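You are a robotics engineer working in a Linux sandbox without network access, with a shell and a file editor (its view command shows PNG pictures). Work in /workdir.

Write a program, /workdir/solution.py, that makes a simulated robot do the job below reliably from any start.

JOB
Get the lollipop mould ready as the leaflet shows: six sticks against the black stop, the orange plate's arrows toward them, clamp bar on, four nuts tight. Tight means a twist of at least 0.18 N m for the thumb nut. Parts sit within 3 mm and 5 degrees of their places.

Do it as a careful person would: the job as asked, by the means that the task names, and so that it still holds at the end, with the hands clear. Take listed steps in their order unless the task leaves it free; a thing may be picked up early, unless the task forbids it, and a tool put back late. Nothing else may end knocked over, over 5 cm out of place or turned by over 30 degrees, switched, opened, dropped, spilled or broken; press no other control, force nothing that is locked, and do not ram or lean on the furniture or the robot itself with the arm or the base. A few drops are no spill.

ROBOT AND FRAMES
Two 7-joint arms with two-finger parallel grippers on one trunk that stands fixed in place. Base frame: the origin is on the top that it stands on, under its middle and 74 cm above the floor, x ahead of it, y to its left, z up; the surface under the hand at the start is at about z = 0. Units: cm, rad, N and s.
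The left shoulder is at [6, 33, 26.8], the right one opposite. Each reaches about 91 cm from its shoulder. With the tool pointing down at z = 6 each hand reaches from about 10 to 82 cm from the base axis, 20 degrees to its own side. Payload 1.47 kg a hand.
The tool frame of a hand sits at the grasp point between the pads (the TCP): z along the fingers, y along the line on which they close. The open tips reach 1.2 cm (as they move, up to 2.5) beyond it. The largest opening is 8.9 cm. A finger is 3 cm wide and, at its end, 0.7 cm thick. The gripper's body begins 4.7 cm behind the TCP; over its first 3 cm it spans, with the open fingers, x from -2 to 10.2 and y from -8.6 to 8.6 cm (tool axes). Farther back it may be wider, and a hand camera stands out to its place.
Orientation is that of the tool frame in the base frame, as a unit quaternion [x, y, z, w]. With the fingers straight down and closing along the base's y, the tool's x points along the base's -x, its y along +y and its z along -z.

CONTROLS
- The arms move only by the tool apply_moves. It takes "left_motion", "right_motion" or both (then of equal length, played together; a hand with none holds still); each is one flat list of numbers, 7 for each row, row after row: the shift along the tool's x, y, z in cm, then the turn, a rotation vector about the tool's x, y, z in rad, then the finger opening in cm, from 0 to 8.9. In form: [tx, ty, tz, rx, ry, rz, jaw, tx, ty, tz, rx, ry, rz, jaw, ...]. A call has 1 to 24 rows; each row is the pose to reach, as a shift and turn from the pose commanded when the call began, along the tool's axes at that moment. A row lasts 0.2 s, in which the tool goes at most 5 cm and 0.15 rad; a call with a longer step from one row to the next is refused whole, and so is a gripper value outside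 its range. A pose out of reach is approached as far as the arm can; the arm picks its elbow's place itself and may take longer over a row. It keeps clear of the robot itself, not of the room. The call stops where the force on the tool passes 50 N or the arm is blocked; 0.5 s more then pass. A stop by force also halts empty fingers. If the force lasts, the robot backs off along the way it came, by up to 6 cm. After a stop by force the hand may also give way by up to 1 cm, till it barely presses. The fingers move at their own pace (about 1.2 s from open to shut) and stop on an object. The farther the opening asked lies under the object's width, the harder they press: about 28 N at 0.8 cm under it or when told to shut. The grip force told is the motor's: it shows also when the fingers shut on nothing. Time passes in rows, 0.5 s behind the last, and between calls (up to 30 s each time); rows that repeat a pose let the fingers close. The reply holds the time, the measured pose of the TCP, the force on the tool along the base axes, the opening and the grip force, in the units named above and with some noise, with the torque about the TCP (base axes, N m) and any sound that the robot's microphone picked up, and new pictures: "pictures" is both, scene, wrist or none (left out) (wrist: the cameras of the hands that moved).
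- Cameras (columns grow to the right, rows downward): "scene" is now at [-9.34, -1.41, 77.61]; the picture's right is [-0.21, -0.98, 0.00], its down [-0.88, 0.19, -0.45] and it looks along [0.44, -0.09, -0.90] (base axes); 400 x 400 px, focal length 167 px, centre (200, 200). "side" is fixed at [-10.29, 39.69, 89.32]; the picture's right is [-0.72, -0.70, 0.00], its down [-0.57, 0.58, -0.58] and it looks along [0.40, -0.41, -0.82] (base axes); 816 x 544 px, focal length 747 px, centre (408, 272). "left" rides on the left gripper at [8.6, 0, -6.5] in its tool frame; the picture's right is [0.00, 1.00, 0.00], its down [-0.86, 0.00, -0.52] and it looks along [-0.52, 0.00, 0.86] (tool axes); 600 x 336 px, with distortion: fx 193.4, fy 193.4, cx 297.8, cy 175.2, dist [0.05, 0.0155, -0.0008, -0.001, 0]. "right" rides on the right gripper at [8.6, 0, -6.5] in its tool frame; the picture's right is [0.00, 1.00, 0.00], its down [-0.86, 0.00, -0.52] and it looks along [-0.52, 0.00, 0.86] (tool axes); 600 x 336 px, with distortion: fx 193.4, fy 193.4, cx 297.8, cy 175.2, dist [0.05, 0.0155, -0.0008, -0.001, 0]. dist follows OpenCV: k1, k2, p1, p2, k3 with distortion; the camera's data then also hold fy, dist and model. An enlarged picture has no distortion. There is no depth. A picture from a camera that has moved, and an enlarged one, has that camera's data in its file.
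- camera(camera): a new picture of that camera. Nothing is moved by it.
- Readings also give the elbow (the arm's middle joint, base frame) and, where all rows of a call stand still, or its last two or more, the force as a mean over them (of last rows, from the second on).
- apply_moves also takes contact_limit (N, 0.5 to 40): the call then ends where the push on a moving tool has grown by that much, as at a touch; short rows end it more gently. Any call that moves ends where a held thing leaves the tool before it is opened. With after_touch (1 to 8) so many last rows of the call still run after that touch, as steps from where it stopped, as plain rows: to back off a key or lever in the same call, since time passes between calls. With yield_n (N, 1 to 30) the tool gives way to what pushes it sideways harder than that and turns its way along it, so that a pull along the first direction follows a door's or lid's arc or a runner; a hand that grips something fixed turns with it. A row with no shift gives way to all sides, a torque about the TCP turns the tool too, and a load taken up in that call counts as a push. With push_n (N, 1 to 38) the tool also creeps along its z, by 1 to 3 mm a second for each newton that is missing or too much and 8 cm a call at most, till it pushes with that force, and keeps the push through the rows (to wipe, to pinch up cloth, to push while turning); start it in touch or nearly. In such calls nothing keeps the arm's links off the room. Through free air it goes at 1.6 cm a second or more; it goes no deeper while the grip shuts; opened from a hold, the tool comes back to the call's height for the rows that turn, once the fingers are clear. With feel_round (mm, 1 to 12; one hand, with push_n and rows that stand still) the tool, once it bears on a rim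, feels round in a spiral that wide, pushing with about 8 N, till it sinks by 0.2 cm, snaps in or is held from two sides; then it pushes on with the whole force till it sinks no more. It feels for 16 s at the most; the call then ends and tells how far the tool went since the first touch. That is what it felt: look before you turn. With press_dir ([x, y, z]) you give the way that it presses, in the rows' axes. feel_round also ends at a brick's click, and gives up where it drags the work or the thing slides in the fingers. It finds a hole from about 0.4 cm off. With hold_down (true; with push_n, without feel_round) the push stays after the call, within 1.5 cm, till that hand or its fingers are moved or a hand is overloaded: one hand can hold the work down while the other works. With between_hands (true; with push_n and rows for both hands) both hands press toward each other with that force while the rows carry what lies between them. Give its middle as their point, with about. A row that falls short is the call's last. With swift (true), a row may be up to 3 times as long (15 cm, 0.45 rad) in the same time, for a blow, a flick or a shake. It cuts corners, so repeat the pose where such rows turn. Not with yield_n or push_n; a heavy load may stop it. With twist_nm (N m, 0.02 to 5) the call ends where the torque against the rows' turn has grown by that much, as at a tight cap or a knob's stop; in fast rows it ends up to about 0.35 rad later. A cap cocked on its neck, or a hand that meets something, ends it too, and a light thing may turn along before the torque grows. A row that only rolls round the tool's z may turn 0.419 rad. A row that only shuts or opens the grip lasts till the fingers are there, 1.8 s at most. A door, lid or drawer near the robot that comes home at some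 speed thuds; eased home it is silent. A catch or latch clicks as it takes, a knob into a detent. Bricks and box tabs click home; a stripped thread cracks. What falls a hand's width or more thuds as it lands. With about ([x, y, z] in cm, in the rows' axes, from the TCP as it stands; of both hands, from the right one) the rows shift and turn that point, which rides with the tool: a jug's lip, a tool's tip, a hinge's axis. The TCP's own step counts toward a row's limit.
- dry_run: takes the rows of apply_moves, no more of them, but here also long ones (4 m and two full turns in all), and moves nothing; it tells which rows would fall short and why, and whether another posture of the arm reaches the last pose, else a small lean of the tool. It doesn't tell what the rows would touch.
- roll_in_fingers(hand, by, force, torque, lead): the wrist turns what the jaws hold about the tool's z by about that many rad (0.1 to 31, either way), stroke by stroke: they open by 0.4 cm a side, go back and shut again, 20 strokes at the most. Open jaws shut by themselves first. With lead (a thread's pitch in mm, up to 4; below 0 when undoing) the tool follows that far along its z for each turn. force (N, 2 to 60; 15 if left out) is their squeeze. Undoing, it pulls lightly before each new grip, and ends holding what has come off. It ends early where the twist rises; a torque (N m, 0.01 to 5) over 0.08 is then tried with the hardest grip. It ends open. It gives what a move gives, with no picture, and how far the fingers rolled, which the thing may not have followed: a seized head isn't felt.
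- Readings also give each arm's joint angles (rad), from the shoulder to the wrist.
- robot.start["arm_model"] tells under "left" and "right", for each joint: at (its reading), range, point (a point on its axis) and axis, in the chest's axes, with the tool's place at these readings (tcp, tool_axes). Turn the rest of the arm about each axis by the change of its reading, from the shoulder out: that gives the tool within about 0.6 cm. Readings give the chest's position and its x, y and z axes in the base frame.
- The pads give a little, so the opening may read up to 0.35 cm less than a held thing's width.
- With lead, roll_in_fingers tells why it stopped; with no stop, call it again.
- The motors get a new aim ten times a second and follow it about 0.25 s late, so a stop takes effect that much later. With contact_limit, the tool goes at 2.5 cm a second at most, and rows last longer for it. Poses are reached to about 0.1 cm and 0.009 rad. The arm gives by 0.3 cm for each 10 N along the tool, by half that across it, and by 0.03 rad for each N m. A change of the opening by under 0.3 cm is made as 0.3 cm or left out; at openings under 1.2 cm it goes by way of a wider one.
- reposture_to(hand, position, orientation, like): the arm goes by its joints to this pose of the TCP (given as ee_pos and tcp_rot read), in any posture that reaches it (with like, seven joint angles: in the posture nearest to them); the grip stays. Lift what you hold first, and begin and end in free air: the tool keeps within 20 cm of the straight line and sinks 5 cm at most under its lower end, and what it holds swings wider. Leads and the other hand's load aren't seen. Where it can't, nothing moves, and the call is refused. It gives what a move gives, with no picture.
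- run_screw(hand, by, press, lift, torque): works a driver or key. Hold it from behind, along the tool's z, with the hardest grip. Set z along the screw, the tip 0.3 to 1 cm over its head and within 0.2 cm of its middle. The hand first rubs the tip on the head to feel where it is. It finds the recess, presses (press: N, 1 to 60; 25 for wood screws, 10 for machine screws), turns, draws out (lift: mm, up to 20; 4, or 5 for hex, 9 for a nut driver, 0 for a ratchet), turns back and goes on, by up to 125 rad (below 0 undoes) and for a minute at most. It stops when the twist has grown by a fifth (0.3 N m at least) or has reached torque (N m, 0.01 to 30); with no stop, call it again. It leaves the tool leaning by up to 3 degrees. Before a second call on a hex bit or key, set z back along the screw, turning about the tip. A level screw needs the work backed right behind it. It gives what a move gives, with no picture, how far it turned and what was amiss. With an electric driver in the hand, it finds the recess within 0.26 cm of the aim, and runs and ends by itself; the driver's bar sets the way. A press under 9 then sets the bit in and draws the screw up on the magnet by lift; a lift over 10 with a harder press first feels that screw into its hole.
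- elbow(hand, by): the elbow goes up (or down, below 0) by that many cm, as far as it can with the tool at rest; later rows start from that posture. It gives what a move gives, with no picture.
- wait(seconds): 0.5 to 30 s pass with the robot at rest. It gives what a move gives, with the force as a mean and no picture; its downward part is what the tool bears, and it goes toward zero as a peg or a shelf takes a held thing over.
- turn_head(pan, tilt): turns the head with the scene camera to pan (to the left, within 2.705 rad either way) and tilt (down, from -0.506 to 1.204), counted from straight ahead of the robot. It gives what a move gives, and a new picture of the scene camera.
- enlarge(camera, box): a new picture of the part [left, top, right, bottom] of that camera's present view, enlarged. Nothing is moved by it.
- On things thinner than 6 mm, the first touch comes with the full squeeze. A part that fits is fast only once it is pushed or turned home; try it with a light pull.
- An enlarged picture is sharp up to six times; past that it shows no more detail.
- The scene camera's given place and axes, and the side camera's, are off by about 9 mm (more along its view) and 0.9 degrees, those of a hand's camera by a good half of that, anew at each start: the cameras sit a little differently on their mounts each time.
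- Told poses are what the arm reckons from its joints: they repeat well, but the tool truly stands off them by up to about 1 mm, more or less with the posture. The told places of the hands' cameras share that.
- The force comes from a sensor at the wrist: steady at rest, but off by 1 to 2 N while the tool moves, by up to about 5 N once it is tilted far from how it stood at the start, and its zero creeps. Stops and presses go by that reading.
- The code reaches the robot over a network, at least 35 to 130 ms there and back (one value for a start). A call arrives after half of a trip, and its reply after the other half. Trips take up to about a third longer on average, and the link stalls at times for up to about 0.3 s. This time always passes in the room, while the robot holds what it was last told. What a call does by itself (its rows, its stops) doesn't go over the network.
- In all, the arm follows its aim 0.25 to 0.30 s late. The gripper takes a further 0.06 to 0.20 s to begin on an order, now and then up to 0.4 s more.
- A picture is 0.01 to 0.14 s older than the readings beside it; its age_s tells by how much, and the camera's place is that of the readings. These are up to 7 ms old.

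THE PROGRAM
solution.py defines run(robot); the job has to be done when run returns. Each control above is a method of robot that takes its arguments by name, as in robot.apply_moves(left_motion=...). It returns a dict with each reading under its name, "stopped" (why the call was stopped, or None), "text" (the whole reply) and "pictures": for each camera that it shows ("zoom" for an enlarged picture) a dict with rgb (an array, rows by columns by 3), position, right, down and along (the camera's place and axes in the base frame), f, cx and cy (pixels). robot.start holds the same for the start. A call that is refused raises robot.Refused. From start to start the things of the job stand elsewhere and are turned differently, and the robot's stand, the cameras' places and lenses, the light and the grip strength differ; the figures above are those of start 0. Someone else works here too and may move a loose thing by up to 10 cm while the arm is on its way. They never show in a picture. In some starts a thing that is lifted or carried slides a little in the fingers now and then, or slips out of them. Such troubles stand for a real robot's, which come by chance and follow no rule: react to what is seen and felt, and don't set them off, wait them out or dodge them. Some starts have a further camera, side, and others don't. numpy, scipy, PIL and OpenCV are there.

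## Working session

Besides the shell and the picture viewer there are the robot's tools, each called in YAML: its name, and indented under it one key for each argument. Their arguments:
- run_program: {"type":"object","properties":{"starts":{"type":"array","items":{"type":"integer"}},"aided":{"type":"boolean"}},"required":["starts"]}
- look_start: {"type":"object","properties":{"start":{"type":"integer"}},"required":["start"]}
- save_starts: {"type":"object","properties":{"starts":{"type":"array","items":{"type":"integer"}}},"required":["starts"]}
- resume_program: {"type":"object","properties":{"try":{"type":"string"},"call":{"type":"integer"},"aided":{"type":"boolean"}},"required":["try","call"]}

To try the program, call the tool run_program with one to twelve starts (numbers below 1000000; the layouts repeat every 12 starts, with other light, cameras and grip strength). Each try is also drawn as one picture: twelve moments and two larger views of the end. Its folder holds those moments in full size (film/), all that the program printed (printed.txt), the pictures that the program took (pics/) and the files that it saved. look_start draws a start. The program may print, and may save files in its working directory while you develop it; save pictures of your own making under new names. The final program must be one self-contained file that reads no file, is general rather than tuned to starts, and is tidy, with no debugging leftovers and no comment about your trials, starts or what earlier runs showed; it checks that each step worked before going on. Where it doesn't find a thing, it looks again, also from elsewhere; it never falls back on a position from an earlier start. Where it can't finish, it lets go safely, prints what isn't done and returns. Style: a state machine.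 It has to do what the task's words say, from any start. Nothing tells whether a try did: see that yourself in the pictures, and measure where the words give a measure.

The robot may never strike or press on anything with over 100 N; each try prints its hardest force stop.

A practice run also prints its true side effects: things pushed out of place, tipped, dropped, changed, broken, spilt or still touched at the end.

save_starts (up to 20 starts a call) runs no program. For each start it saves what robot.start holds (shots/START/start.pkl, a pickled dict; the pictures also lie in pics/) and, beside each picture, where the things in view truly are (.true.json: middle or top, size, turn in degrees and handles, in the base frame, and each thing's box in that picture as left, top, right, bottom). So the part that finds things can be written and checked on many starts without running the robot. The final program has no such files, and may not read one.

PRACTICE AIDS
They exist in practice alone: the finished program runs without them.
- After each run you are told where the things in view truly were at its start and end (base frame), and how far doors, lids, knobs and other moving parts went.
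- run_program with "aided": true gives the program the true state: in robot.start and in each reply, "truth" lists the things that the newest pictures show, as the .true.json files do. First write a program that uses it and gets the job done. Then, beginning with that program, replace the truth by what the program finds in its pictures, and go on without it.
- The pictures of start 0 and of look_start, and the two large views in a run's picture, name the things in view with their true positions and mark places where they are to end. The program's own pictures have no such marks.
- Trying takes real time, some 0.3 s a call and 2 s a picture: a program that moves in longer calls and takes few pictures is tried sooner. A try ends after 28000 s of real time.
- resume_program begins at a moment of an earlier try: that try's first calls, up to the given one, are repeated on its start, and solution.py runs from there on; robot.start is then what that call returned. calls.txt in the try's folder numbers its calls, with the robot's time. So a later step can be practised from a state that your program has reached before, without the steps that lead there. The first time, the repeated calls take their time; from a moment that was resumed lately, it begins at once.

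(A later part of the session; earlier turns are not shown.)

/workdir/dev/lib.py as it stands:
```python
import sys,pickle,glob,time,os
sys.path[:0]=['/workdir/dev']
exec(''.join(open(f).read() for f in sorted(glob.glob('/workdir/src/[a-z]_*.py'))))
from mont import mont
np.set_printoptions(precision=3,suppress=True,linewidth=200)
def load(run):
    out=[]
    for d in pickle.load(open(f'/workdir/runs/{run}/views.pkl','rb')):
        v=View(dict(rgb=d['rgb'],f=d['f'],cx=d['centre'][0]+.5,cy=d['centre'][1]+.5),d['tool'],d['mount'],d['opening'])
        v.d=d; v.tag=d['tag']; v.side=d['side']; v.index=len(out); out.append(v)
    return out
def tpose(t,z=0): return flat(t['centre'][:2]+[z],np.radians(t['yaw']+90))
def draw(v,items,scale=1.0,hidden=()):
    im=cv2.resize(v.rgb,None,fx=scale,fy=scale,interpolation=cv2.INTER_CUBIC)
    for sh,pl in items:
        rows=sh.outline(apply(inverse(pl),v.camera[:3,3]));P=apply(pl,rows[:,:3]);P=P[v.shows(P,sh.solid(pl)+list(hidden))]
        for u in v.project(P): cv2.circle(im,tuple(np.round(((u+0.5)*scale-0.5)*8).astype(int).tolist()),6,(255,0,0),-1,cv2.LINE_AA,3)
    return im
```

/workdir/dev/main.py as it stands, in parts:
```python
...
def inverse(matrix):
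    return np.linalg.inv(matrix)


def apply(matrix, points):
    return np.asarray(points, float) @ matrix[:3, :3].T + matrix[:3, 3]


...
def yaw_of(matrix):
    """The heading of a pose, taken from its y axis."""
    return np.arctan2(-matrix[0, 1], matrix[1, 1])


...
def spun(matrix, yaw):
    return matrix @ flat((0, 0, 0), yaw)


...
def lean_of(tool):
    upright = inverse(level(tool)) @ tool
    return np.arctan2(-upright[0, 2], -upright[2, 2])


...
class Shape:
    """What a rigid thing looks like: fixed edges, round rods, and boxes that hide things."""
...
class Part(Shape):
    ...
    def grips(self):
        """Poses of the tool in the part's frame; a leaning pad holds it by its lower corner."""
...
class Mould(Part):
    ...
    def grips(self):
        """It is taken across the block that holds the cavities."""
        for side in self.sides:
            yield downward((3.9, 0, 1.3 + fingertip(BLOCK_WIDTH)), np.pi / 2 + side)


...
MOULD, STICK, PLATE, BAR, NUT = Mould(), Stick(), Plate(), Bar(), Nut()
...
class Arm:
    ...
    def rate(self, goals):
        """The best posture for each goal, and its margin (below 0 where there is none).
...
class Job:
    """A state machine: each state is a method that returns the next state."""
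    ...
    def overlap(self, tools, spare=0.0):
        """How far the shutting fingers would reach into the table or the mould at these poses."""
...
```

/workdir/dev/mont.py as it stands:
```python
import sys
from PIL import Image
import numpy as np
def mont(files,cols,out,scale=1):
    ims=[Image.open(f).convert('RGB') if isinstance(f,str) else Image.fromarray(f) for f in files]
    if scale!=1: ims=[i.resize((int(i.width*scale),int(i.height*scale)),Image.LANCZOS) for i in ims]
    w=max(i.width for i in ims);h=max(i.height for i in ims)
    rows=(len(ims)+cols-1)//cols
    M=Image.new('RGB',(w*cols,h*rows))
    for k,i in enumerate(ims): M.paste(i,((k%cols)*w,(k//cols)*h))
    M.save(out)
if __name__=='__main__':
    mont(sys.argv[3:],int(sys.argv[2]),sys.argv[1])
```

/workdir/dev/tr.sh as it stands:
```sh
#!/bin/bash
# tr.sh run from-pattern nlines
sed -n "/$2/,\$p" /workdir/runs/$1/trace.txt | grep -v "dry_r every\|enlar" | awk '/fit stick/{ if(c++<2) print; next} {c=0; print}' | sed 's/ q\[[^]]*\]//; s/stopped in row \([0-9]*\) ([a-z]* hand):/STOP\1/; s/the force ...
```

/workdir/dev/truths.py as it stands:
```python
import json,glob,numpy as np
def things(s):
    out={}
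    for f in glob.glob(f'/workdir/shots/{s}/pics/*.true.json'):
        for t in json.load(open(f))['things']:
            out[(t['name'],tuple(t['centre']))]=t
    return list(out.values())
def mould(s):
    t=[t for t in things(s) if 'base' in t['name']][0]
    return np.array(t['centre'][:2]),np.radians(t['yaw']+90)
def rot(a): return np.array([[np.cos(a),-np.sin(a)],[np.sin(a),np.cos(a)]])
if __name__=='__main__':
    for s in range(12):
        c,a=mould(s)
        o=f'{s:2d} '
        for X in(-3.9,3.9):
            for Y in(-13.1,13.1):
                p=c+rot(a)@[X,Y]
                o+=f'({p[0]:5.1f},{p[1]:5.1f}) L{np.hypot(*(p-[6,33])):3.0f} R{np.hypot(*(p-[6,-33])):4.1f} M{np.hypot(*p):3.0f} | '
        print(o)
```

View /workdir/dev/m1.png

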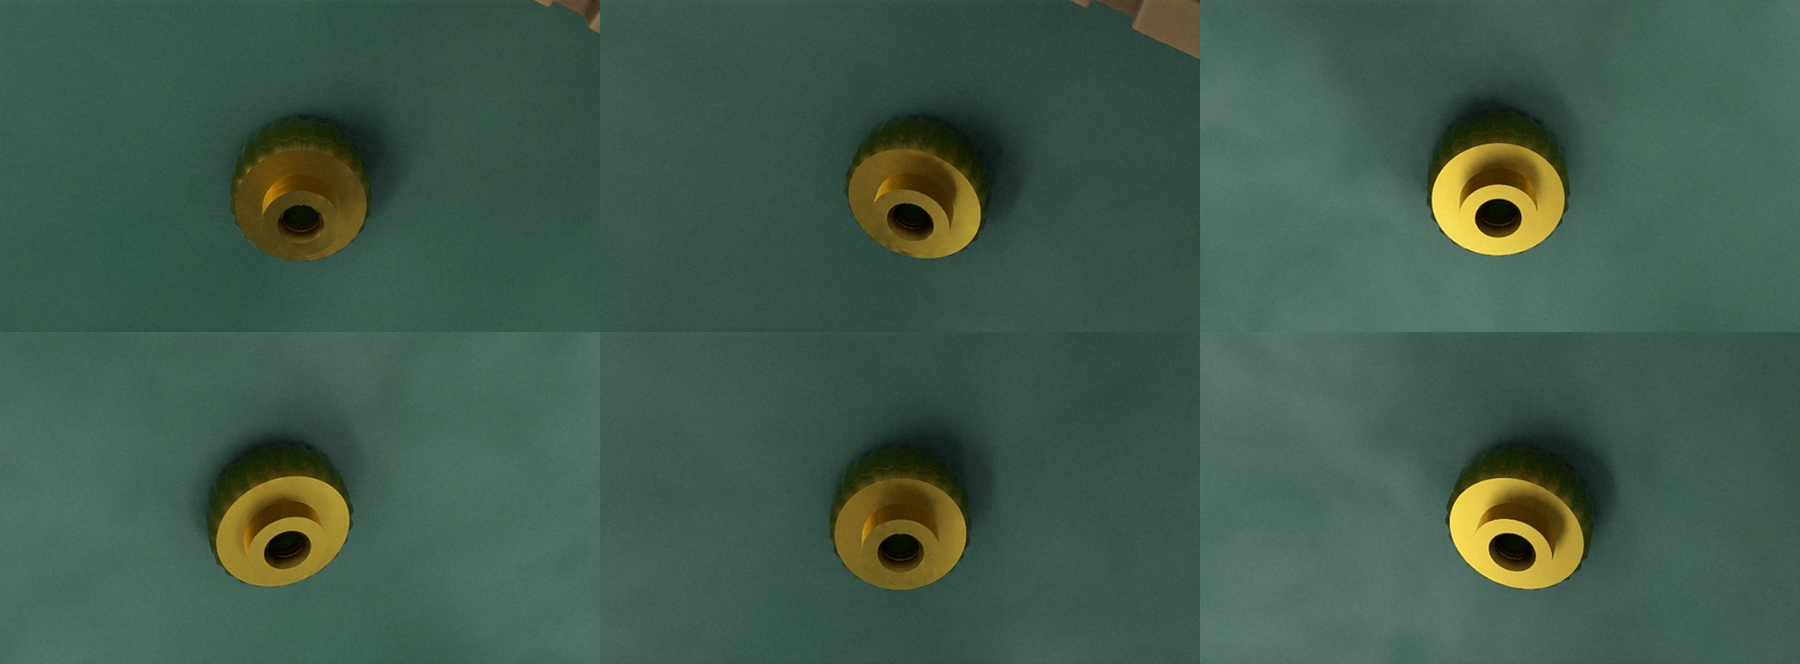

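```bash
cd /workdir && cat runs/025_start94/printed.txt; dev/tr.sh 025_start94 'nut 4:find' 42 190
```

```text
nut 3: the left hand cannot get down to it
nut 3: the fingers met something on the way down
nut 3: the left hand cannot get down to it
nut 3: the fingers met something on the way down
nut 4: the fingers did not get hold of it
nut 4: the fingers did not get hold of it
nut 4: the fingers did not get hold of it
nut 4: the fingers did not get hold of it
nut 4: the fingers did not get hold of it
nut 4: the fingers did not get hold of it
nut 4: the fingers did not get hold of it
nut 4: the fingers did not get hold of it
nut 4: the fingers did not get hold of it
nut 4: the fingers did not get hold of it
Not done: nut 4
sim 1747s real 1978s
== nut 4:find t=1093 call=766
== nut 4:approach t=1093 call=766
767 1095.3 L1 [25.66,-1.66,11.98] y-125.7 l0.00 w3.76 g0.1 F[0.6,-0.9,0.2] T[0.12,0.06,-0.01] 
768 1098.8 repos L0 [31.96,25.12,11.99] y134.9 l-0.30 w3.76 g0.1 F[-0.3,-0.7,0.2] T[0.09,-0.08,-0.04] 
772 1101.2 L2 [28.32,21.59,11.98] y134.9 l-0.30 w3.76 g0.1 F[-0.2,-0.6,0.1] T[0.08,-0.05,-0.03] 
   # fit nut [147, 148] sup 0.75 [31.79, 25.36, -0.04] y45.0 d [0.8, 0.2, -0.3, 0.0, -0.0, 0.0]
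   # true ([-0.04, -0.05, 0.05], -88.0)
== nut 4:pick t=1102 call=774
775 1104.0 L3 [32.02,25.17,8.58] y135.2 l-0.30 w3.76 g0.1 F[-0.4,-0.6,0.2] T[0.07,-0.08,-0.03] 
776 1106.8 L11 [31.97,25.18,5.56] y135.0 l-0.30 w3.76 g0.0 F[-0.3,-0.6,0.3] T[0.07,-0.08,-0.03] 
777 1108.0 L1 [31.97,25.18,5.55] y135.0 l-0.30 w1.57 g0.1 F[-0.3,-0.5,0.4] T[0.06,-0.08,-0.03] 
   # TROUBLE pick the fingers did not get hold of it
== nut 4:recover t=1108 call=777
778 1109.3 L1 [31.97,25.18,5.55] y135.0 l-0.30 w3.36 g0.0 F[-0.4,-0.6,0.5] T[0.07,-0.09,-0.03] 
779 1110.3 L2 [31.91,25.16,12.03] y135.1 l-0.30 w3.36 g0.0 F[-0.4,-0.5,0.2] T[0.07,-0.07,-0.03] 
== nut 4:find t=1110 call=779
== nut 4:survey t=1110 call=779
780 1112.1 L1 [31.93,25.16,12.02] y135.0 l-0.30 w8.88 g0.0 F[-0.2,-0.6,0.0] T[0.07,-0.05,-0.02] 
781 1115.7 repos L0 [21.56,14.35,20.59] y-13.0 l0.40 w8.88 g0.0 F[-0.6,-0.1,-0.1] T[0.02,-0.09,-0.02] 
784 1118.1 L2 [22.65,19.24,20.56] y-13.0 l0.40 w8.88 g0.1 F[-0.6,-0.2,0.1] T[0.03,-0.11,-0.02] 
788 1121.8 L4 [29.96,13.96,27.06] y17.1 l0.40 w8.88 g0.0 F[-0.9,-0.4,0.0] T[0.03,-0.12,0.0] 
792 1124.4 L2 [23.92,8.03,27.04] y17.0 l0.40 w8.88 g0.1 F[-0.6,0.2,-0.3] T[-0.04,-0.08,0.02] 
795 1128.2 repos L0 [29.99,42.02,26.96] y28.5 l0.40 w8.88 g0.1 F[-0.6,-0.4,0.0] T[0.05,-0.09,-0.01] 
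799 1130.6 L2 [23.99,36.01,27.04] y29.0 l0.40 w8.88 g0.1 F[-0.7,0.0,-0.3] T[-0.02,-0.09,0.01] 
   # found ['[31.8, 25.25, -0.2] y-90.0']
== nut 4:approach t=1132 call=801
802 1135.2 L1 [24.0,36.02,27.03] y29.0 l0.40 w3.76 g0.0 F[-0.5,-0.1,-0.2] T[0.01,-0.08,0.0] 
803 1138.1 repos L0 [31.86,24.94,11.94] y105.0 l-0.30 w3.76 g0.1 F[0.0,-0.6,0.4] T[0.07,-0.02,-0.01] 
807 1140.6 L2 [27.0,23.75,11.97] y104.9 l-0.30 w3.76 g0.0 F[0.3,-0.7,0.4] T[0.09,0.02,0.0] 
   # fit nut [155, 156] sup 0.99 [31.78, 25.29, 0.05] y15.0 d [-0.0, 0.5, 2.4, 0.0, -0.0, 0.0]
   # true ([0.02, 0.0, 0.05], -88.0)
== nut 4:pick t=1142 call=809
810 1143.1 L3 [31.91,25.04,8.75] y105.0 l-0.30 w3.76 g0.0 F[0.1,-0.7,0.2] T[0.08,0.0,0.0] 
811 1145.7 L10 [31.88,25.03,6.0] y105.0 l-0.30 w3.76 g0.1 F[-0.2,-0.8,0.5] T[0.1,-0.05,-0.02] 
812 1146.9 L1 [31.87,25.03,5.99] y105.0 l-0.30 w1.57 g0.1 F[-0.1,-0.7,0.5] T[0.09,-0.04,-0.02] 
   # TROUBLE pick the fingers did not get hold of it
== nut 4:recover t=1147 call=812
813 1148.3 L1 [31.87,25.03,5.98] y105.0 l-0.30 w3.36 g0.1 F[-0.2,-0.7,0.5] T[0.08,-0.04,-0.02] 
814 1149.3 L2 [31.82,25.04,12.0] y105.0 l-0.30 w3.36 g0.1 F[0.5,-1.1,-0.2] T[0.16,0.06,0.0] 
== nut 4:find t=1149 call=814
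== nut 4:survey t=1149 call=814
815 1151.4 L1 [31.86,25.03,12.0] y105.0 l-0.30 w8.88 g0.0 F[0.3,-1.0,0.1] T[0.12,0.03,0.0] 
```

```bash
cd /workdir && cat src/b_kinematics.py src/e_arm.py; for r in runs/0{19,20,21,22,23,24,25}_*; do grep -H "slipped\|stopped on its way\|moved in" $r/printed.txt; done | sed 's/runs.//; s/.printed.txt//' | cut -c1-60 | awk -F: '{a[$1]=a[$1]" |"$2":"substr($3,1,12)} END{for(k in a) print k,a[k]}' | sort
```

```text
# ---------------------------------------------------------------------------------- kinematics

# Balls (x, y, z, radius in the tool frame) that cover the hand, its camera and the wrist, with
# the room that the robot's own guard keeps round them.
HAND_BALLS = np.array([[0, 0, -0.7, 4.4], [0, 4.5, -4.6, 2.9], [0, -4.5, -4.6, 2.9],
                       [9.1, 0, -8.6, 2.9], [2.7, 0, -9.8, 4], [-1.5, 0, -16.5, 5.3],
                       [0, 0, -15.7, 6.1], [0, 0, -24, 5.3]])
GUARD_ROOM = 1.5
CAMERA_FOOT = np.array([9.9, 0, -5.7, 1])
NEAR_ZONE = 40.0        # Tall things stand farther out than this, and farther than the work.
MAST = [((0, 0, 0), (0, 0, 4.5), 4.5), ((0, 0, 10), (-11, 0, 78), 2.5)]


def hand_balls(tools, load):
    """The middles, at each pose of the tool, and the radii of the balls round hand and load."""
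    balls = np.vstack([HAND_BALLS, *load])
    middles = np.einsum("nij,kj->nki", tools[:, :3, :3], balls[:, :3]) + tools[:, None, :3, 3]
    return middles, balls[:, 3]


class Chain:
    """The joints of one arm; every method takes many postures at once."""

    def __init__(self, model, chest):
        self.zero = np.array(model["at"])
        self.axes = unit(np.array(model["axis"]))
        self.points = np.array(model["point"]) + chest
        self.tool = pose(np.array(model["tcp"]) + chest,
                         turn_of(np.array(model["tool_axes"]).T))
        self.low, self.high = np.array(model["range"]).T
        self.shoulder = self.points[0]
        self.sense = self.axes[0, 2]

    def forward(self, q):
        """The joints' axes, points on them, and the tool's pose."""
        frame = np.tile(np.eye(4), (len(q), 1, 1))
        step = frame.copy()
        axes, points = [], []
        for axis, point, angle in zip(self.axes, self.points, (q - self.zero).T):
            axes.append(frame[:, :3, :3] @ axis)
            points.append(frame[:, :3, :3] @ point + frame[:, :3, 3])
            step[:, :3, :3] = Rotation.from_rotvec(angle[:, None] * axis).as_matrix()
            step[:, :3, 3] = point - step[:, :3, :3] @ point
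            frame = frame @ step
        return np.stack(axes, 1), np.stack(points, 1), frame @ self.tool

    def solve(self, goals, q, rounds=30):
        """Postures near q that put the tool at the goals, and which of them really do."""
        for _ in range(rounds):
            axes, points, tools = self.forward(q)
            error = np.c_[(goals - tools)[:, :3, 3] / 30,
                          turn_of(goals[:, :3, :3] @ tools[:, :3, :3].transpose(0, 2, 1))]
            levers = np.cross(axes, tools[:, None, :3, 3] - points) / 30
            columns = np.concatenate([levers, axes], -1)
            ease = 0.5 * (np.clip(q, self.low + 0.3, self.high - 0.3) - q)
            wanted = error - np.einsum("nji,nj->ni", columns, ease)
            gram = columns.transpose(0, 2, 1) @ columns + 1e-4 * np.eye(6)
            change = ease + (columns @ np.linalg.solve(gram, wanted[..., None]))[..., 0]
            q = q + change / np.maximum(1, np.abs(change).max(1, keepdims=True) / 0.4)
        return q, np.linalg.norm(error, axis=1) < 0.005

    def bearing(self, place):
        return np.arctan2(place[1] - self.shoulder[1], place[0] - self.shoulder[0])

    def seed(self, goal, swing):
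        """A rough posture for the goal, with the elbow swung to one side."""
        bearing = self.bearing(goal[:3, 3])
        roll = wrap(np.pi - self.sense * (yaw_of(goal) - bearing))
        return [self.sense * bearing - swing, -0.3, swing, 2.3, 0, 1.0, roll]

    def trunk(self, axes):
        """Capsules (end, end, radius) for the column and for the motor beside the shoulder."""
        return [(self.shoulder * (1, 1, 0), self.shoulder, 6.0),
                (self.shoulder, self.shoulder + 8 * self.sense * axes[..., 1:2, :], 6.3)]

    def links(self, q):
        """Capsules that cover the arm in one posture."""
        axes, points, tools = self.forward(q[None])
        shoulder, elbow, wrist = points[0, [0, 3, 4]]
        return self.trunk(axes[0]) + [(shoulder, elbow, 6.0), (elbow, wrist, 6.0),
                                      (wrist, tools[0, :3, 3], 8.0)]

    def clearance(self, q, capsules, load, places):
        """How far hand, load and forearm stay from the capsules, their trunk and the back row.

        The back row is taken to leave room round the given places of work.
        """
        axes, points, tools = self.forward(q)
        hand, radii = hand_balls(tools, load)
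        elbow, wrist = points[:, 3:4], points[:, 4:5]
        balls = np.concatenate([hand, wrist, (elbow + wrist) / 2, elbow], 1)
        radii = np.r_[radii, 5.0, 6.0, 7.0]
        gaps = [segment_distance(balls, np.array(a, float), np.array(b, float)) - radius - radii
                for a, b, radius in capsules]
        for a, b, radius in self.trunk(axes) + [(self.shoulder, points[:, 2:3], 5.0)]:
            gaps.append(segment_distance(balls[:, :-2], a, b) - radius - radii[:-2])
        limit = NEAR_ZONE
        for place in places:
            aside = np.maximum(np.abs(balls[..., 1] - place[..., 1]) - 15, 0)
            limit = np.maximum(limit, place[..., 0] + 5 - 0.5 * aside)
        limit = np.where(np.abs(balls[..., 1]) > 40, limit + 8, limit) + 0.45 * balls[..., 2]
        return np.concatenate(gaps + [limit - balls[..., 0] - radii + GUARD_ROOM], 1).min(1)

    def slack(self, q):
        return np.minimum(q - self.low, self.high - q).min(1)

# ----------------------------------------------------------------------------------------- arm

WIDE_OPEN = 8.9
CRUISE_HEIGHT = 12.0    # Of the TCP, for moves by the joints, which may sag on the way.
CARRY_HEIGHT = 8.6      # Of the TCP, for guided moves: a load just clears the studs.
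SWINGS = (0, 0.9, -0.9, 1.7, -1.7)
PARKED = np.array([-2.3, 0.05, 1.5, 2.25, 0, 0.85, -0.5])    # The shoulder's motor faces outward.


class Arm:
    """One arm with its gripper and camera."""

    def __init__(self, robot, side):
        self.robot, self.side = robot, side
        self.sign = 1 if side == "left" else -1
        self.chain = Chain(robot.start["arm_model"][side], np.array(robot.start["chest position"]))
        self.read(robot.start)
        self.aim = self.tool                        # The commanded pose.
        self.jaw, self.still = WIDE_OPEN, False
        self.resting = self.chain.links(self.q)     # Where it is while the other arm works.
        self.other = None
        self.mould = None
        self.load = []
        self.lens = robot.start["pictures"][side]
        self.told_mount = inverse(self.tool) @ told_camera(self.lens)
        self.mount = self.told_mount.copy()
        self.calibrated = False

    def read(self, reply):
        turn = Rotation.from_quat(reply[self.side + "_tcp_rot"]).as_rotvec()
        self.tool = pose(reply[self.side + "_ee_pos"], turn)
        self.q = np.array(reply[self.side + "_joint angles"])
        self.width = reply[self.side + "_grip_width"]
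        self.force = np.array(reply[self.side + "_contact_force"])
        self.torque = np.array(reply[self.side + "_wrist_torque"])
        return reply

    # Planning

    def margin(self, q, ends=None):
        """1 for a comfortable posture, 0 at a joint's limit or at an obstacle."""
        tools = self.chain.forward(q)[2]
        foot = (tools @ CAMERA_FOOT)[:, :3]
        floor, places = 2.2, ends or [tools[:, None, :3, 3]]
        if self.mould is not None:
            floor = np.where(MOULD.covers(self.mould, foot, 2.5), 4.6, floor)
            places = places + [max(MOULD.corners(self.mould, -2), key=lambda corner: corner[0])]
        room = self.chain.clearance(q, MAST + self.other.resting, self.load, places)
        margins = [self.chain.slack(q) / 0.25, room / 2, (foot[:, 2] - floor) / 1.5]
        return np.min(margins, 0).clip(max=1)

    def postures(self, goals):
        """Postures for each goal with each swing of the elbow, and their margins."""
        seeds = np.array([self.chain.seed(goal, swing) for goal in goals for swing in SWINGS])
        q, reached = self.chain.solve(np.repeat(goals, len(SWINGS), 0), seeds)
        scores = np.where(reached, self.margin(q) - 0.03 * np.abs(q[:, 2]), -9)
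        return q.reshape(len(goals), -1, 7), scores.reshape(len(goals), -1)

    def rate(self, goals):
        """The best posture for each goal, and its margin (below 0 where there is none).

        A goal low over the table also has to leave room for the way down to it.
        """
        q, scores = self.postures(goals)
        above = [raised(goal, max(0, CRUISE_HEIGHT - goal[2, 3])) for goal in goals]
        scores = np.minimum(scores, self.postures(above)[1])
        return q[np.arange(len(q)), scores.argmax(1)], scores.max(1)

    def first_good(self, goals):
        """The earliest goal that is comfortable to reach, or else the best one."""
        scores = np.minimum(self.rate(goals)[1], 0.6)
        return goals[np.argmax(scores - 1e-3 * np.arange(len(goals)))]

    def polar(self, tool, q):
        """Radius, bearing, height, roll and lean; the roll is unwrapped like the last joint."""
        bearing = self.chain.bearing(tool[:3, 3])
        roll = self.chain.sense * (np.pi - q[6])
        roll += wrap(yaw_of(tool) - bearing - roll)
        return np.array([np.hypot(*(tool[:2, 3] - self.chain.shoulder[:2])), bearing, tool[2, 3],
                         roll, lean_of(tool)])

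    def arc(self, stops):
        """Poses, a row apart, that swing round the shoulder through the polar stops."""
        def tool_at(radius, bearing, height, roll, lean):
            place = self.chain.shoulder[:2] + radius * np.array([np.cos(bearing), np.sin(bearing)])
            return downward((*place, height), bearing + roll, lean)

        poses = []
        for a, b in zip(stops, stops[1:]):
            out, around, up, roll, lean = b - a
            length = np.linalg.norm([out, around * max(a[0], b[0]), up])
            count = int(np.ceil(max(length / 4.5, np.hypot(around + roll, lean) / 0.135) - 0.02))
            poses += [tool_at(*stop) for stop in np.linspace(a, b, count + 1)[1:]]
        return poses

    def is_clear(self, q, goal):
        """Whether a way through these postures is free, or no tighter than its own ends."""
        margins = self.margin(np.vstack([self.q, q]), [self.tool[:3, 3], goal[:3, 3]])
        return margins.min() > min(0.1, margins[0] - 0.1, margins[-1] - 0.1)

    def in_reach(self, poses):
        """Asks the robot itself whether it can follow the poses from where it stands."""
        poses = np.array(poses)
        if len(poses) > 24:
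            poses = poses[np.linspace(0, len(poses) - 1, 24).astype(int)]
        reply = self.robot.dry_run(**{self.side + "_motion": self.rows(poses, self.jaw)})
        return "short" not in reply["text"]

    # Moving

    def rows(self, poses, jaw):
        steps = inverse(self.aim) @ np.array(poses)
        turns = turn_of(steps)
        for last, turn in zip(turns, turns[1:]):
            other_way = turn - 2 * np.pi * unit(turn)
            if np.linalg.norm(other_way - last) < np.linalg.norm(turn - last):
                turn[:] = other_way
        return np.c_[steps[:, :3, 3], turns, np.full(len(steps), jaw)].ravel().tolist()

    def send(self, rows, **options):
        """Plays rows and tells why they were stopped, if they were."""
        reply = self.read(self.robot.apply_moves(**{self.side + "_motion": rows}, **options))
        pivot = pose(options.get("about", (0, 0, 0)))
        self.aim = self.aim @ pivot @ pose(rows[-7:-4], rows[-4:-1]) @ inverse(pivot)
        if reply["stopped"] or not self.is_at(self.aim):
            self.aim = self.tool
        self.jaw, self.still = rows[-1], False
        return reply["stopped"]

    def settle(self):
        """Lets the arm come to rest, and takes up any drift between its aim and its pose."""
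        if not self.still:
            self.read(self.robot.wait(seconds=0.5))
            self.aim, self.still = between(self.aim, self.tool, 0.3), True

    def follow(self, poses, jaw=None, **options):
        """Goes through the poses; tells whether it got to the last one unhindered."""
        for part in np.array_split(np.array(poses), (len(poses) + 21) // 22):
            stopped = self.send(self.rows(part, self.jaw if jaw is None else jaw), **options)
            if stopped or not self.is_at(part[-1]):
                return False
        return True

    def is_at(self, goal):
        return gap(self.tool, goal) < 0.7 and angle_between(self.tool, goal) < 0.04

    def straight(self, goals, step=4.0):
        poses = []
        for a, b in zip([self.aim, *goals], goals):
            count = int(max(gap(a, b) / step, angle_between(a, b) / 0.135)) + 1
            poses += [between(a, b, share) for share in np.arange(1, count + 1) / count]
        return poses

    def move(self, *goals, jaw=None):
        """Straight moves through free air."""
        if not self.follow(self.straight(goals), jaw):
            raise Trouble(f"the {self.side} hand was stopped on its way")

    def feel(self, goal, force, step=0.15):
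        """A slow straight move that ends at a touch; tells whether there was one."""
        return not self.follow(self.straight([goal], step), contact_limit=force)

    def wiggle(self, radius, force):
        """Presses down while it goes round a small circle, so that a hole can find its stud."""
        middle = self.aim
        ring = [shifted(middle, (radius * np.cos(angle), radius * np.sin(angle), 0))
                for angle in np.linspace(0, 3 * np.pi, 14)]
        self.send(self.rows(ring + [middle], self.jaw), push_n=force,
                  press_dir=(-middle[2, :3]).tolist())
        self.aim = raised(middle, self.tool[2, 3] - middle[2, 3])

    def rise(self, height):
        if self.aim[2, 3] < height - 0.5:
            self.move(raised(self.aim, height - self.aim[2, 3]))

    def fingers(self, jaw):
        if abs(jaw - self.jaw) > 0.01:
            self.send([0, 0, 0, 0, 0, 0, jaw])

    def glide(self, goal, posture, onward):
        """A guided move, low and level: direct, or by open ground where the hand turns freely."""
        start, end = self.polar(self.tool, self.q), self.polar(goal, posture)
        top = max(start[2], end[2], CARRY_HEIGHT)
        up, over = np.r_[start[:2], top, start[3:]], np.r_[end[:2], top, end[3:]]
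        hub = [28, np.clip((start[1] + end[1]) / 2, -0.9, 0.9), top]
        if min(start[2], end[2]) > CARRY_HEIGHT - 0.5:
            up, over = start, end
        for stops in ([up, over], [up, np.r_[hub, start[3:]], np.r_[hub, end[3:]], over]):
            poses = self.arc([start, *stops, end])[:-1] + [goal]
            q, reached = self.chain.solve(np.array(poses),
                                          np.linspace(self.q, posture, len(poses) + 1)[1:])
            if reached.all() and self.is_clear(q, goal) and self.in_reach(poses + onward):
                if not self.follow(self.straight(poses, 4.9)):
                    raise Trouble(f"the {self.side} hand was stopped on its way")
                return True
        return False

    def swing(self, goal, posture):
        """A move by the joints, which also settles where the elbow goes."""
        self.rise(CRUISE_HEIGHT)
        above = raised(goal, max(0, CRUISE_HEIGHT - goal[2, 3]))
        end = self.chain.solve(above[None], posture[None])[0][0]

        def is_free(stops):
            q = np.vstack(np.linspace([self.q, *stops], [*stops, end], 16, axis=1))
            tools = self.chain.forward(q)[2]
            balls, radii = hand_balls(tools, self.load)
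            return (tools[:, 2, 3].min() > CARRY_HEIGHT and (balls[..., 2] - radii).min() > 2.5
                    and self.is_clear(q, above))

        for stops in islice(filter(is_free, self.ways(above, end)), 8):
            if all(map(self.reposture, stops)) and self.reposture(end, above):
                if not self.is_at(goal):
                    self.move(goal)
                return True
        return False

    def ways(self, goal, end):
        """Lists of postures that may lead to the end posture: plain ones first, then detours."""
        first, last = (np.array([self.chain.sense * np.clip(self.chain.bearing(tool[:3, 3]), -1, 1),
                                 -0.5, 0, 2.45, 0, 1.2, q[6]])
                       for tool, q in ((self.tool, self.q), (goal, end)))
        yield from ([], [(first + last) / 2], [first], [last], [first, last])
        chance = np.random.default_rng(0)
        for spread in np.linspace(0.15, 0.8, 100):
            aside = chance.normal(0, spread, 7)
            yield [(self.q + end) / 2 + aside]
            yield [(self.q + first) / 2 + aside, first, last]
            yield [first, last, (last + end) / 2 + aside]

    def reposture(self, posture, goal=None):
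        goal = self.chain.forward(posture[None])[2][0] if goal is None else goal
        try:
            reply = self.read(self.robot.reposture_to(
                hand=self.side, position=goal[:3, 3].tolist(), like=posture.tolist(),
                orientation=Rotation.from_matrix(goal[:3, :3]).as_quat().tolist()))
        except self.robot.Refused:
            return False
        self.aim, self.still = self.tool, False
        if reply["stopped"] or not self.is_at(goal):
            raise Trouble(f"the {self.side} hand was stopped on its way")
        return True

    def travel(self, goal, onward=(), posture=None):
        """Takes the tool to the goal, in a posture from which it can reach the onward poses."""
        onward = list(onward)
        if posture is None:
            q, scores = self.postures([goal] + onward)
            if scores.min(0).max() < 0:
                raise Trouble(f"the {self.side} hand cannot get to {goal[:3, 3].round(1)}")
            posture = q[0, scores.min(0).argmax()]
        for _ in range(3):
            near = gap(self.tool, goal) < 15 and np.abs(posture - self.q)[:6].max() < 0.8
            guided = bool(self.load) or near
            if (guided and self.glide(goal, posture, onward) or self.swing(goal, posture)
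                    or not guided and self.glide(goal, posture, onward)):
                return
            self.retreat()
        raise Trouble(f"the {self.side} hand finds no way to {goal[:3, 3].round(1)}")

    def retreat(self):
        """A short level move to where the arm has most room."""
        goals = np.array([shifted(self.aim, (6 * np.cos(angle), 6 * np.sin(angle), 0))
                          for angle in np.radians(np.arange(0, 360, 30))])
        q, reached = self.chain.solve(goals, np.tile(self.q, (len(goals), 1)))
        room = self.chain.clearance(q, MAST + self.other.resting, self.load, [self.tool[:3, 3]])
        self.move(goals[np.argmax(np.where(reached & (self.chain.slack(q) > 0.05), room, -9))])

    def park(self):
        if np.abs(self.q - PARKED).max() > 0.5:
            goal = self.chain.forward(PARKED[None])[2][0]
            if not self.swing(goal, PARKED):
                self.travel(downward(goal[:3, 3], self.chain.bearing(goal[:3, 3])))
                self.swing(goal, PARKED)
        self.resting = self.chain.links(self.q)

    # Looking

    def camera_at(self, target, distance, yaw, lean):
        """The tool pose from which the camera looks straight at the target."""
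        tool = downward((0, 0, 0), yaw, lean)
        return shifted(tool, np.array(target) - apply(tool @ self.mount, (0, 0, distance)))

    def look(self, points=None):
        """A picture that just takes in the points; without points, a wide one."""
        self.settle()
        height, width = self.lens["rgb"].shape[:2]
        size = np.array([width, height])
        middle, span = size / 2, 0.85
        if points is not None:
            local = apply(inverse(self.tool @ self.mount), points)
            rays = np.clip(local[:, :2] / np.maximum(local[:, 2:], 0.1), -2, 2)
            rays *= 1 + self.lens.get("dist", [0])[0] * np.sum(rays ** 2, 1, keepdims=True)
            pixels = np.clip(self.lens["f"] * rays + (self.lens["cx"], self.lens["cy"]), 0, size)
            middle = (pixels.min(0) + pixels.max(0)) / 2
            span = np.clip(1.1 * np.max(np.ptp(pixels, axis=0) / size), 1 / 6, 1)
        corner = np.clip(middle - span * size / 2, 0, size - span * size)
        box = np.r_[corner, corner + span * size].round().astype(int).tolist()
        picture = self.robot.enlarge(camera=self.side, box=box)["pictures"]["zoom"]
        return View(picture, self.tool, self.mount, self.width)

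    def look_twice(self, points=None):
        """Pictures of the points from here and from a step aside, which tell their height."""
        first = self.look(points)
        sides = np.array([self.aim @ pose((x, y, 0)) for x in (0, 3, -3) for y in (5, -5)])
        q, reached = self.chain.solve(sides, np.tile(self.q, (len(sides), 1)))
        scores = np.where(reached, self.margin(q), -9)
        self.move(sides[np.argmax(scores[:2] if scores[:2].max() > 0.3 else scores)])
        return [first, self.look(points)]

023_start48  |nut 1: the left ha
023_start51  |stick 5: it slipped  |nut 2: the left ha
023_start56  |stick 1: the left ha
023_start58  |clamp bar: it has move |clamp bar: it has move |clamp bar: it has move |clamp bar: it has move
024_start61  |clamp bar: the right h
024_start62  |stick 1: the left ha
024_start64  |stick 3: it slipped  |stick 4: the left ha
024_start67  |clamp bar: it slipped 
025_start77  |stick 1: it slipped  |stick 4: the left ha
025_start78  |clamp bar: the right h
025_start80  |stick 5: the left ha |stick 6: it slipped  |nut 3: the left ha
025_start81  |stick 6: it slipped 
```

```bash
cd /workdir/dev && cat mock.py | head -70; ls ../runs/025_start94 | grep state | sort -t_ -k2 -n | tail -22 | tr '\n' ' '; dev=1; cd ..; dev/tr.sh 025_start94 'make_room\|room' 8 200 | head -12
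```

```text
import lib,sys
from lib import *
from truths import things
class Refused(Exception): pass
class Mock:
    Refused=Refused
    def __init__(s,n):
        s.start=pickle.load(open(f'/workdir/shots/{n}/start.pkl','rb')); s.t=0; s.log=[]
        s.ch={h:Chain(s.start['arm_model'][h],np.array(s.start['chest position'])) for h in('left','right')}
        s.q={h:np.array(s.start[h+'_joint angles']) for h in s.ch}; s.w={h:8.9 for h in s.ch}; s.tz=0; s.turn=0; s.n={'r':0,'a':0,'short':0}
    def T(s,h): return s.ch[h].forward(s.q[h][None])[2][0]
    def rep(s,stopped=None):
        r={'stopped':stopped,'text':''}
        for h in s.ch:
            T=s.T(h); r.update({h+'_ee_pos':T[:3,3],h+'_tcp_rot':Rotation.from_matrix(T[:3,:3]).as_quat(),h+'_joint angles':s.q[h],h+'_grip_width':s.w[h],h+'_contact_force':[0,0,0],h+'_wrist_torque':[0,0,s.tz]})
        return r
    def play(s,kw,check):
        h='left' if 'left_motion' in kw else 'right'; rows=np.reshape(kw[h+'_motion'],(-1,7)); T=s.T(h); q=s.q[h]; A=pose(kw.get('about',(0,0,0))); last=T; ok=True
        assert len(rows)<=24,len(rows)
        for r in rows:
            G=T@A@pose(r[:3],r[3:6])@inverse(A)
            if check: assert gap(G,last)<5.001 and angle_between(G,last)<(0.419 if abs(r[3])+abs(r[4])<1e-9 else 0.1501),(gap(G,last),angle_between(G,last))
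            last=G; q,re=s.ch[h].solve(G[None],q[None],8); q=q[0]; ok&=bool(re[0]) and s.ch[h].slack(q[None])[0]>0
        return h,q,ok,rows
    def wait(s,seconds): s.t+=seconds; return s.rep()
    def dry_run(s,**kw):
        ok=s.play(kw,False)[2]; s.n['short']+=not ok
        return {'text':'ok' if ok else 'short'}
    def apply_moves(s,**kw):
        h,q,ok,rows=s.play(kw,True); s.q[h]=q; s.t+=0.6+0.2*len(rows); s.n['a']+=1
        j=rows[-1,6]; w=s.job.part.size[0] if s.job.todo else 0; s.w[h]=max(j,w) if j<w else j
        if j>2.6: s.tz=0
        if 'twist_nm' in kw:
            s.turn+=np.linalg.norm(rows[-1,3:6])
            if s.turn>40 or kw['twist_nm']>0.15: s.turn=0; return s.rep('torque')
        return s.rep()
    def reposture_to(s,hand,position,like,orientation):
        q=np.array(like); s.t+=0.6+np.abs(q-s.q[hand]).max()/0.75; s.q[hand]=q; s.n['r']+=1; return s.rep()
class FFit:
    def __init__(s,shape,guess,*a,**k): s.place=guess; s.support=1
lib.Fit=FFit
class FView:
    def plan(s,*a): return np.full((8,8,3),(75,100,83),np.uint8),None,np.zeros((8,8,3))+99
    def shows(s,p,b): return np.zeros((8,8),bool)
Arm.look=lambda s,p=None:FView()
Plate.by_arrows=lambda s,p,v:p
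def go(n):
    T=things(n%12); r=Mock(n); J=Job(r); r.job=J
    def sight(views,part):
        nm={MOULD:'mould base',STICK:'lollipop stick',PLATE:'top plate',BAR:'clamp bar',NUT:'thumb nut'}[part]
        return [FFit(None,spun(tpose(t,part.rest_height),np.pi/2*(part is STICK))) for t in T if nm in t['name']]
    lib.sightings=sight; lib.true_mount=lambda f,t:(t,J.mould,0)
    o=[]
    cg=J.choose_grip; cs=J.choose_sweep
    def g(h): x=cg(h); o.append(f"{J.step.name[0]}{x[0].side[0].upper()}{lean_of(x[1]):.1f}".replace('-0.0','').replace('0.0','')); return x
    def w(): x=cs(); o.append(f"[{x[0].side[0].upper()}{x[2]:.1f}]"); return x
    rp=J.roomier_place
    def rr(): x=rp(); o.append(f"room {J.room_round(J.mould):.1f}->{J.room_round(x):.1f} {(x-J.mould)[:2,3].round(1)} {yaw_of(x)-yaw_of(J.mould):.2f}"); return x
    J.roomier_place=rr
    J.choose_grip=g; J.choose_sweep=w
    t0=time.time(); J.run(); print(n,f'sim {r.t:.0f} cpu {time.time()-t0:.0f}',r.n,' '.join(o))
for n in map(int,sys.argv[1:]): go(n)
state_368.pkl state_378.pkl state_436.pkl state_449.pkl state_458.pkl state_513.pkl state_516.pkl state_549.pkl state_574.pkl state_637.pkl state_701.pkl state_710.pkl state_766.pkl state_779.pkl state_814.pkl state_849.pkl state_915.pkl state_979.pkl state_1043.pkl state_1107.pkl state_1172.pkl state_1236.pkl == stick 1:roomier_place t=35 call=26
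27 41.2 repos L0 [20.72,14.32,20.56] y-5.7 l0.40 w8.88 g0.0 F[-1.0,0.8,-0.5] T[-0.1,-0.12,0.03] 
   # room [19.95, 14.73, -0.0] y-5.6 p-0.001 r0.000 -1.6554547341238752 -> [20.95, 14.73, -0.0] y-16.0 p-0.001 r0.000 1.4970995514833572
30 44.0 L1 [20.72,14.32,20.56] y-5.7 l0.40 w6.8 g0.1 F[-1.0,0.7,-0.5] T[-0.08,-0.12,0.02] 
31 46.3 repos L0 [23.82,14.35,11.97] y84.7 l0.00 w6.8 g0.2 F[0.1,-0.3,0.0] T[0.05,0.01,-0.01] 
== stick 1:track_mould t=46 call=31
   # fit mould [7] sup 0.90 [19.97, 14.76, -0.02] y-5.7 p-0.001 r-0.001 d [0.1, 0.3, -0.2, -0.7, 0.6, -0.7]
34 48.6 L2 [23.85,14.39,7.51] y84.1 l0.00 w6.8 g0.1 F[0.4,0.3,0.0] T[-0.03,0.05,-0.01] 
```

```bash
cd /workdir/dev && cat > st.py <<'E'
from lib import *
import lib
def job(run,call):
    d=pickle.load(open(f'/workdir/runs/{run}/state_{call}.pkl','rb'))
    st=pickle.load(open('/workdir/shots/0/start.pkl','rb')); st.update(d['start'])
    class R: start=st
    J=Job(R)
    for k,v in d['job'].items(): setattr(J,k,v)
    for a in(J.left,J.right):
        for k,v in d['arms'][a.side].items(): setattr(a,k,v)
    J.arm=getattr(J,d['arm']); J.done,J.todo=J.todo[:-d['todo']],J.todo[-d['todo']:]
    J.assembly=Shape([d['assembly'][0]],*d['assembly'][1:])
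    return J
E
cat > z2.py <<'E'
from st import *
J=job('025_start94',766)
print(J.mould[:3,3],np.degrees(yaw_of(J.mould)),[k[:3,3] for k in J.known], apply(inverse(J.mould),J.known[0][:3,3]))
for b in J.assembly.boxes[-5:]: print(b[0][:3,3],b[1],b[2])
P=np.array([spun(J.known[0],t) for t in NUT.turns])
print('yaw',np.degrees([yaw_of(p@next(NUT.grips())) for p in P]).round())
for g in NUT.grips():
    print('lean',round(lean_of(g),2),'put',J.left.rate([spun(J.seat,t)@g for t in NUT.turns])[1].max().round(2))
    print(' rate',J.left.rate(P@g)[1].round(1).clip(-1).tolist())
    print(' over',J.overlap(P@g).round(1).tolist())
E
python3 z2.py; python3 -c "
from lib import *
V=load('025_start94'); mont([V[i].rgb for i in (147,149,151)],3,'m1.png')"
```

```text
[20.796 14.863 -0.011] -13.197821350539058 [array([31.747, 25.295, -0.016])] [ 8.28  12.657 -0.001]
[3.9 0.  2. ] (-2.8, -14.48, 0) (2.8, 14.48, 1.0)
[-3.9  0.   2.3] (-0.89, -14.48, 0) (0.89, 14.48, 0.7)
[ 3.9 13.1  3. ] (-1.1, -1.1, 0) (1.1, 1.1, 1.45)
[ -3.9 -13.1   3. ] (-1.1, -1.1, 0) (1.1, 1.1, 1.45)
[  3.9 -13.1   3. ] (-1.1, -1.1, 0) (1.1, 1.1, 1.45)
yaw [   0.   15.   30.   45.   60.   75.   90.  105.  120.  135.  150.  165.  180. -165. -150. -135. -120. -105.  -90.  -75.  -60.  -45.  -30.  -15.]
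lean -0.0 put -0.93
 rate [0.9, 0.9, 0.9, 0.9, 0.9, 0.9, 0.9, 0.9, 0.9, 0.9, 0.9, 0.9, 0.9, 0.9, 0.9, 0.9, 0.9, 0.9, 0.9, 0.9, 0.9, 0.9, 0.9, 0.9]
 over [2.8, 2.8, 2.8, 3.3, 3.3, 2.8, 2.8, 3.3, 2.8, 2.8, 2.8, 2.8, 2.8, 2.8, 2.8, 3.3, 3.3, 2.8, 2.8, 3.3, 2.8, 2.8, 2.8, 2.8]
lean -0.3 put 0.47
 rate [0.3, 0.5, 0.6, 0.7, 0.7, 0.7, 1.0, 1.0, 1.0, 1.0, 0.4, -0.2, -0.4, -0.2, 0.4, 1.0, 1.0, 1.0, 0.9, 0.7, 0.6, 0.4, 0.3, 0.3]
 over [0.0, 2.8, 2.8, 2.8, 2.8, 2.8, 2.8, 2.8, 2.6, 2.4, 2.2, 2.1, 2.2, 2.3, 2.5, 2.7, 2.8, 2.8, 2.8, 2.8, 2.8, 2.8, 2.8, 0.4]
lean 0.3 put 0.36
 rate [1.0, 1.0, 1.0, 1.0, 1.0, 1.0, 0.9, 0.7, 0.6, 0.4, 0.3, 0.2, 0.3, 0.5, 0.6, 0.8, 1.0, 1.0, 1.0, 1.0, 1.0, 1.0, 1.0, 1.0]
 over [2.2, 2.3, 2.5, 2.7, 2.8, 2.8, 2.8, 2.8, 2.8, 2.8, 2.8, 0.4, 0.0, 2.8, 2.8, 2.8, 2.8, 2.8, 2.8, 2.8, 2.6, 2.4, 2.2, 2.1]
lean -0.5 put 1.0
 rate [-1.0, -0.8, -0.8, -0.8, -0.8, -0.8, 0.8, 0.8, 0.8, 0.4, -0.6, -1.0, -1.0, -1.0, -0.6, 0.4, 0.8, 0.8, 0.8, 0.7, 0.3, -0.1, -1.0, -1.0]
 over [0.0, 0.0, 2.8, 2.8, 2.8, 2.8, 2.8, 2.8, 2.9, 2.3, 1.9, 1.6, 1.8, 2.1, 2.9, 2.9, 2.8, 2.8, 2.8, 2.8, 2.8, 2.8, 2.0, 0.6]
lean 0.5 put 0.97
 rate [0.9, 0.9, 1.0, 1.0, 1.0, 1.0, 1.0, 0.7, 0.3, -0.1, -1.0, -1.0, -1.0, 0.0, 0.4, 0.8, 1.0, 1.0, 1.0, 1.0, 0.9, 0.9, 0.9, 0.9]
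 over [1.8, 2.1, 2.9, 2.9, 2.8, 2.8, 2.8, 2.8, 2.8, 2.8, 2.0, 0.6, 0.0, 0.0, 2.8, 2.8, 2.8, 2.8, 2.8, 2.8, 2.9, 2.3, 1.9, 1.6]
```

View /workdir/dev/m1.png

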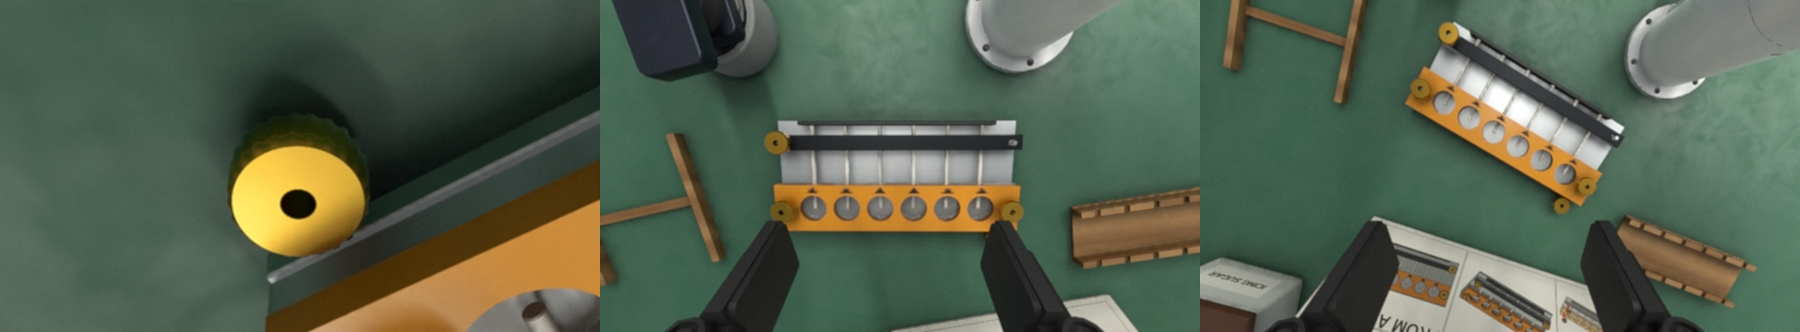

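```bash
cd /workdir/dev && python3 - <<'E'
from lib import *
V=load('025_start94')
for i in (0,1,2,3,4,5,6,147):
    print(i,V[i].tag,[t['centre'] for t in V[i].d['truth'] if 'nut' in t['name']])
E
cat mk.sh ed.py; cat ../src/f_driver.py | head -60
```

```text
0 stick 1:survey [[19.0, 48.4, 0.8], [16.7, 35.5, 0.8], [18.9, 42.1, 0.8], [31.7, 25.3, 0.8]]
1 stick 1:survey [[19.0, 48.4, 0.8], [16.7, 35.5, 0.8], [18.9, 42.1, 0.8], [31.7, 25.3, 0.8]]
2 stick 1:calibrate [[19.0, 48.4, 0.8], [16.7, 35.5, 0.8], [18.9, 42.1, 0.8], [31.7, 25.3, 0.8]]
3 stick 1:calibrate [[19.0, 48.4, 0.8], [16.7, 35.5, 0.8], [18.9, 42.1, 0.8], [31.7, 25.3, 0.8]]
4 stick 1:calibrate [[19.0, 48.4, 0.8], [16.7, 35.5, 0.8], [18.9, 42.1, 0.8], [31.7, 25.3, 0.8]]
5 stick 1:calibrate [[19.0, 48.4, 0.8], [16.7, 35.5, 0.8], [18.9, 42.1, 0.8], [31.7, 25.3, 0.8]]
6 stick 1:roomier_place [[19.0, 48.4, 0.8], [16.7, 35.5, 0.8], [18.9, 42.1, 0.8], [31.7, 25.3, 0.8]]
147 nut 4:approach [[27.5, 26.7, 3.7], [21.5, 1.2, 3.7], [14.0, 3.0, 3.7], [31.8, 25.3, 0.8]]
#!/bin/bash
cd /workdir; cat src/[a-z]_*.py > dev/main.py
if [ -n "$1" ]; then cat dev/main.py dev/hooks.py dev/$1.py > solution.py; else cp dev/main.py solution.py; fi
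python3 -m py_compile solution.py; wc -l dev/main.py; date
def sub(f,a,b):
    f='/workdir/src/'+f if '/' not in f else f
    s=open(f).read(); assert s.count(a)==1,(f,a,s.count(a)); open(f,'w').write(s.replace(a,b))
def between(f,a,b,new):
    f='/workdir/src/'+f if '/' not in f else f
    s=open(f).read(); assert s.count(a)==1,(f,a,s.count(a)); i=s.index(a); j=s.index(b,i+1) if b else len(s); open(f,'w').write(s[:i]+new+s[j:])

# ------------------------------------------------------------------------------------ screwing

NUT_START = 3.6         # Height of the underside of a nut that has just been set on its stud,
NUT_SEAT = 3.0          # and of a tight one.
TIGHT = 0.21            # N m; the job asks for 0.18.
NUT_GRIP = next(NUT.grips())


class Driver:
    """Turns a nut about its stud with strokes of the hand that all start at the same yaw."""

    def __init__(self, arm, foot, first, sweep):
        self.arm, self.foot, self.first, self.sweep = arm, foot.copy(), first, sweep
        self.turned = 0.0
        self.idle_twist = 0.0

    @staticmethod
    def sweeps(arm, foot):
        """Stretches (first yaw, angle, first posture) through which the hand can turn there."""
        step = np.pi / 18
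        yaws = -np.arange(0, 2 * np.pi, step)
        q, scores = arm.postures([flat((*foot[:2], NUT_SEAT), yaw) @ NUT_GRIP for yaw in yaws])
        for swing in range(len(SWINGS)):
            jump = np.abs(np.roll(q[:, swing], -1, 0) - q[:, swing]).max(1)
            good = scores[:, swing] > 0.2
            onward = np.tile(good & np.roll(good, -1) & (jump < 0.45), 2)
            for start in np.flatnonzero((onward & ~np.roll(onward, 1))[:len(yaws)]):
                steps = min(np.argmin(onward[start:]), 28)
                if steps >= 2:
                    yield yaws[start], steps * step, q[start, swing]

    def tool_at(self, turned):
        return flat(self.foot, self.first - turned) @ NUT_GRIP

    def twist(self):
        """The torque with which the nut resists."""
        return self.arm.torque[2] - self.idle_twist

    def angle(self):
        """How far the hand is into its stroke."""
        middle = self.sweep / 2
        return middle + wrap(yaw_of(self.tool_at(middle)) - yaw_of(self.arm.tool))

    def roll(self, angle, step, sink=0.0, **options):
        """Turns the hand clockwise about its own axis."""
        count = int(abs(angle) / step) + 1
        rows = [(0, 0, share * sink, 0, 0, share * angle, self.arm.jaw)
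                for share in np.arange(1, count + 1) / count]
        return self.arm.send(np.ravel(rows).tolist(), **options)

    def regrip(self):
        """Opens, goes back to the start of the stroke and shuts on the nut again."""
        arm, start = self.arm, self.tool_at(0)
        arm.fingers(NUT.size[0] + 1.0)
        if self.angle() > 0.05:
            self.roll(-self.angle(), 0.4)
        if gap(arm.aim, start) > 0.05 or angle_between(arm.aim, start) > 0.02:
            arm.move(start)
        self.idle_twist = arm.torque[2]
```

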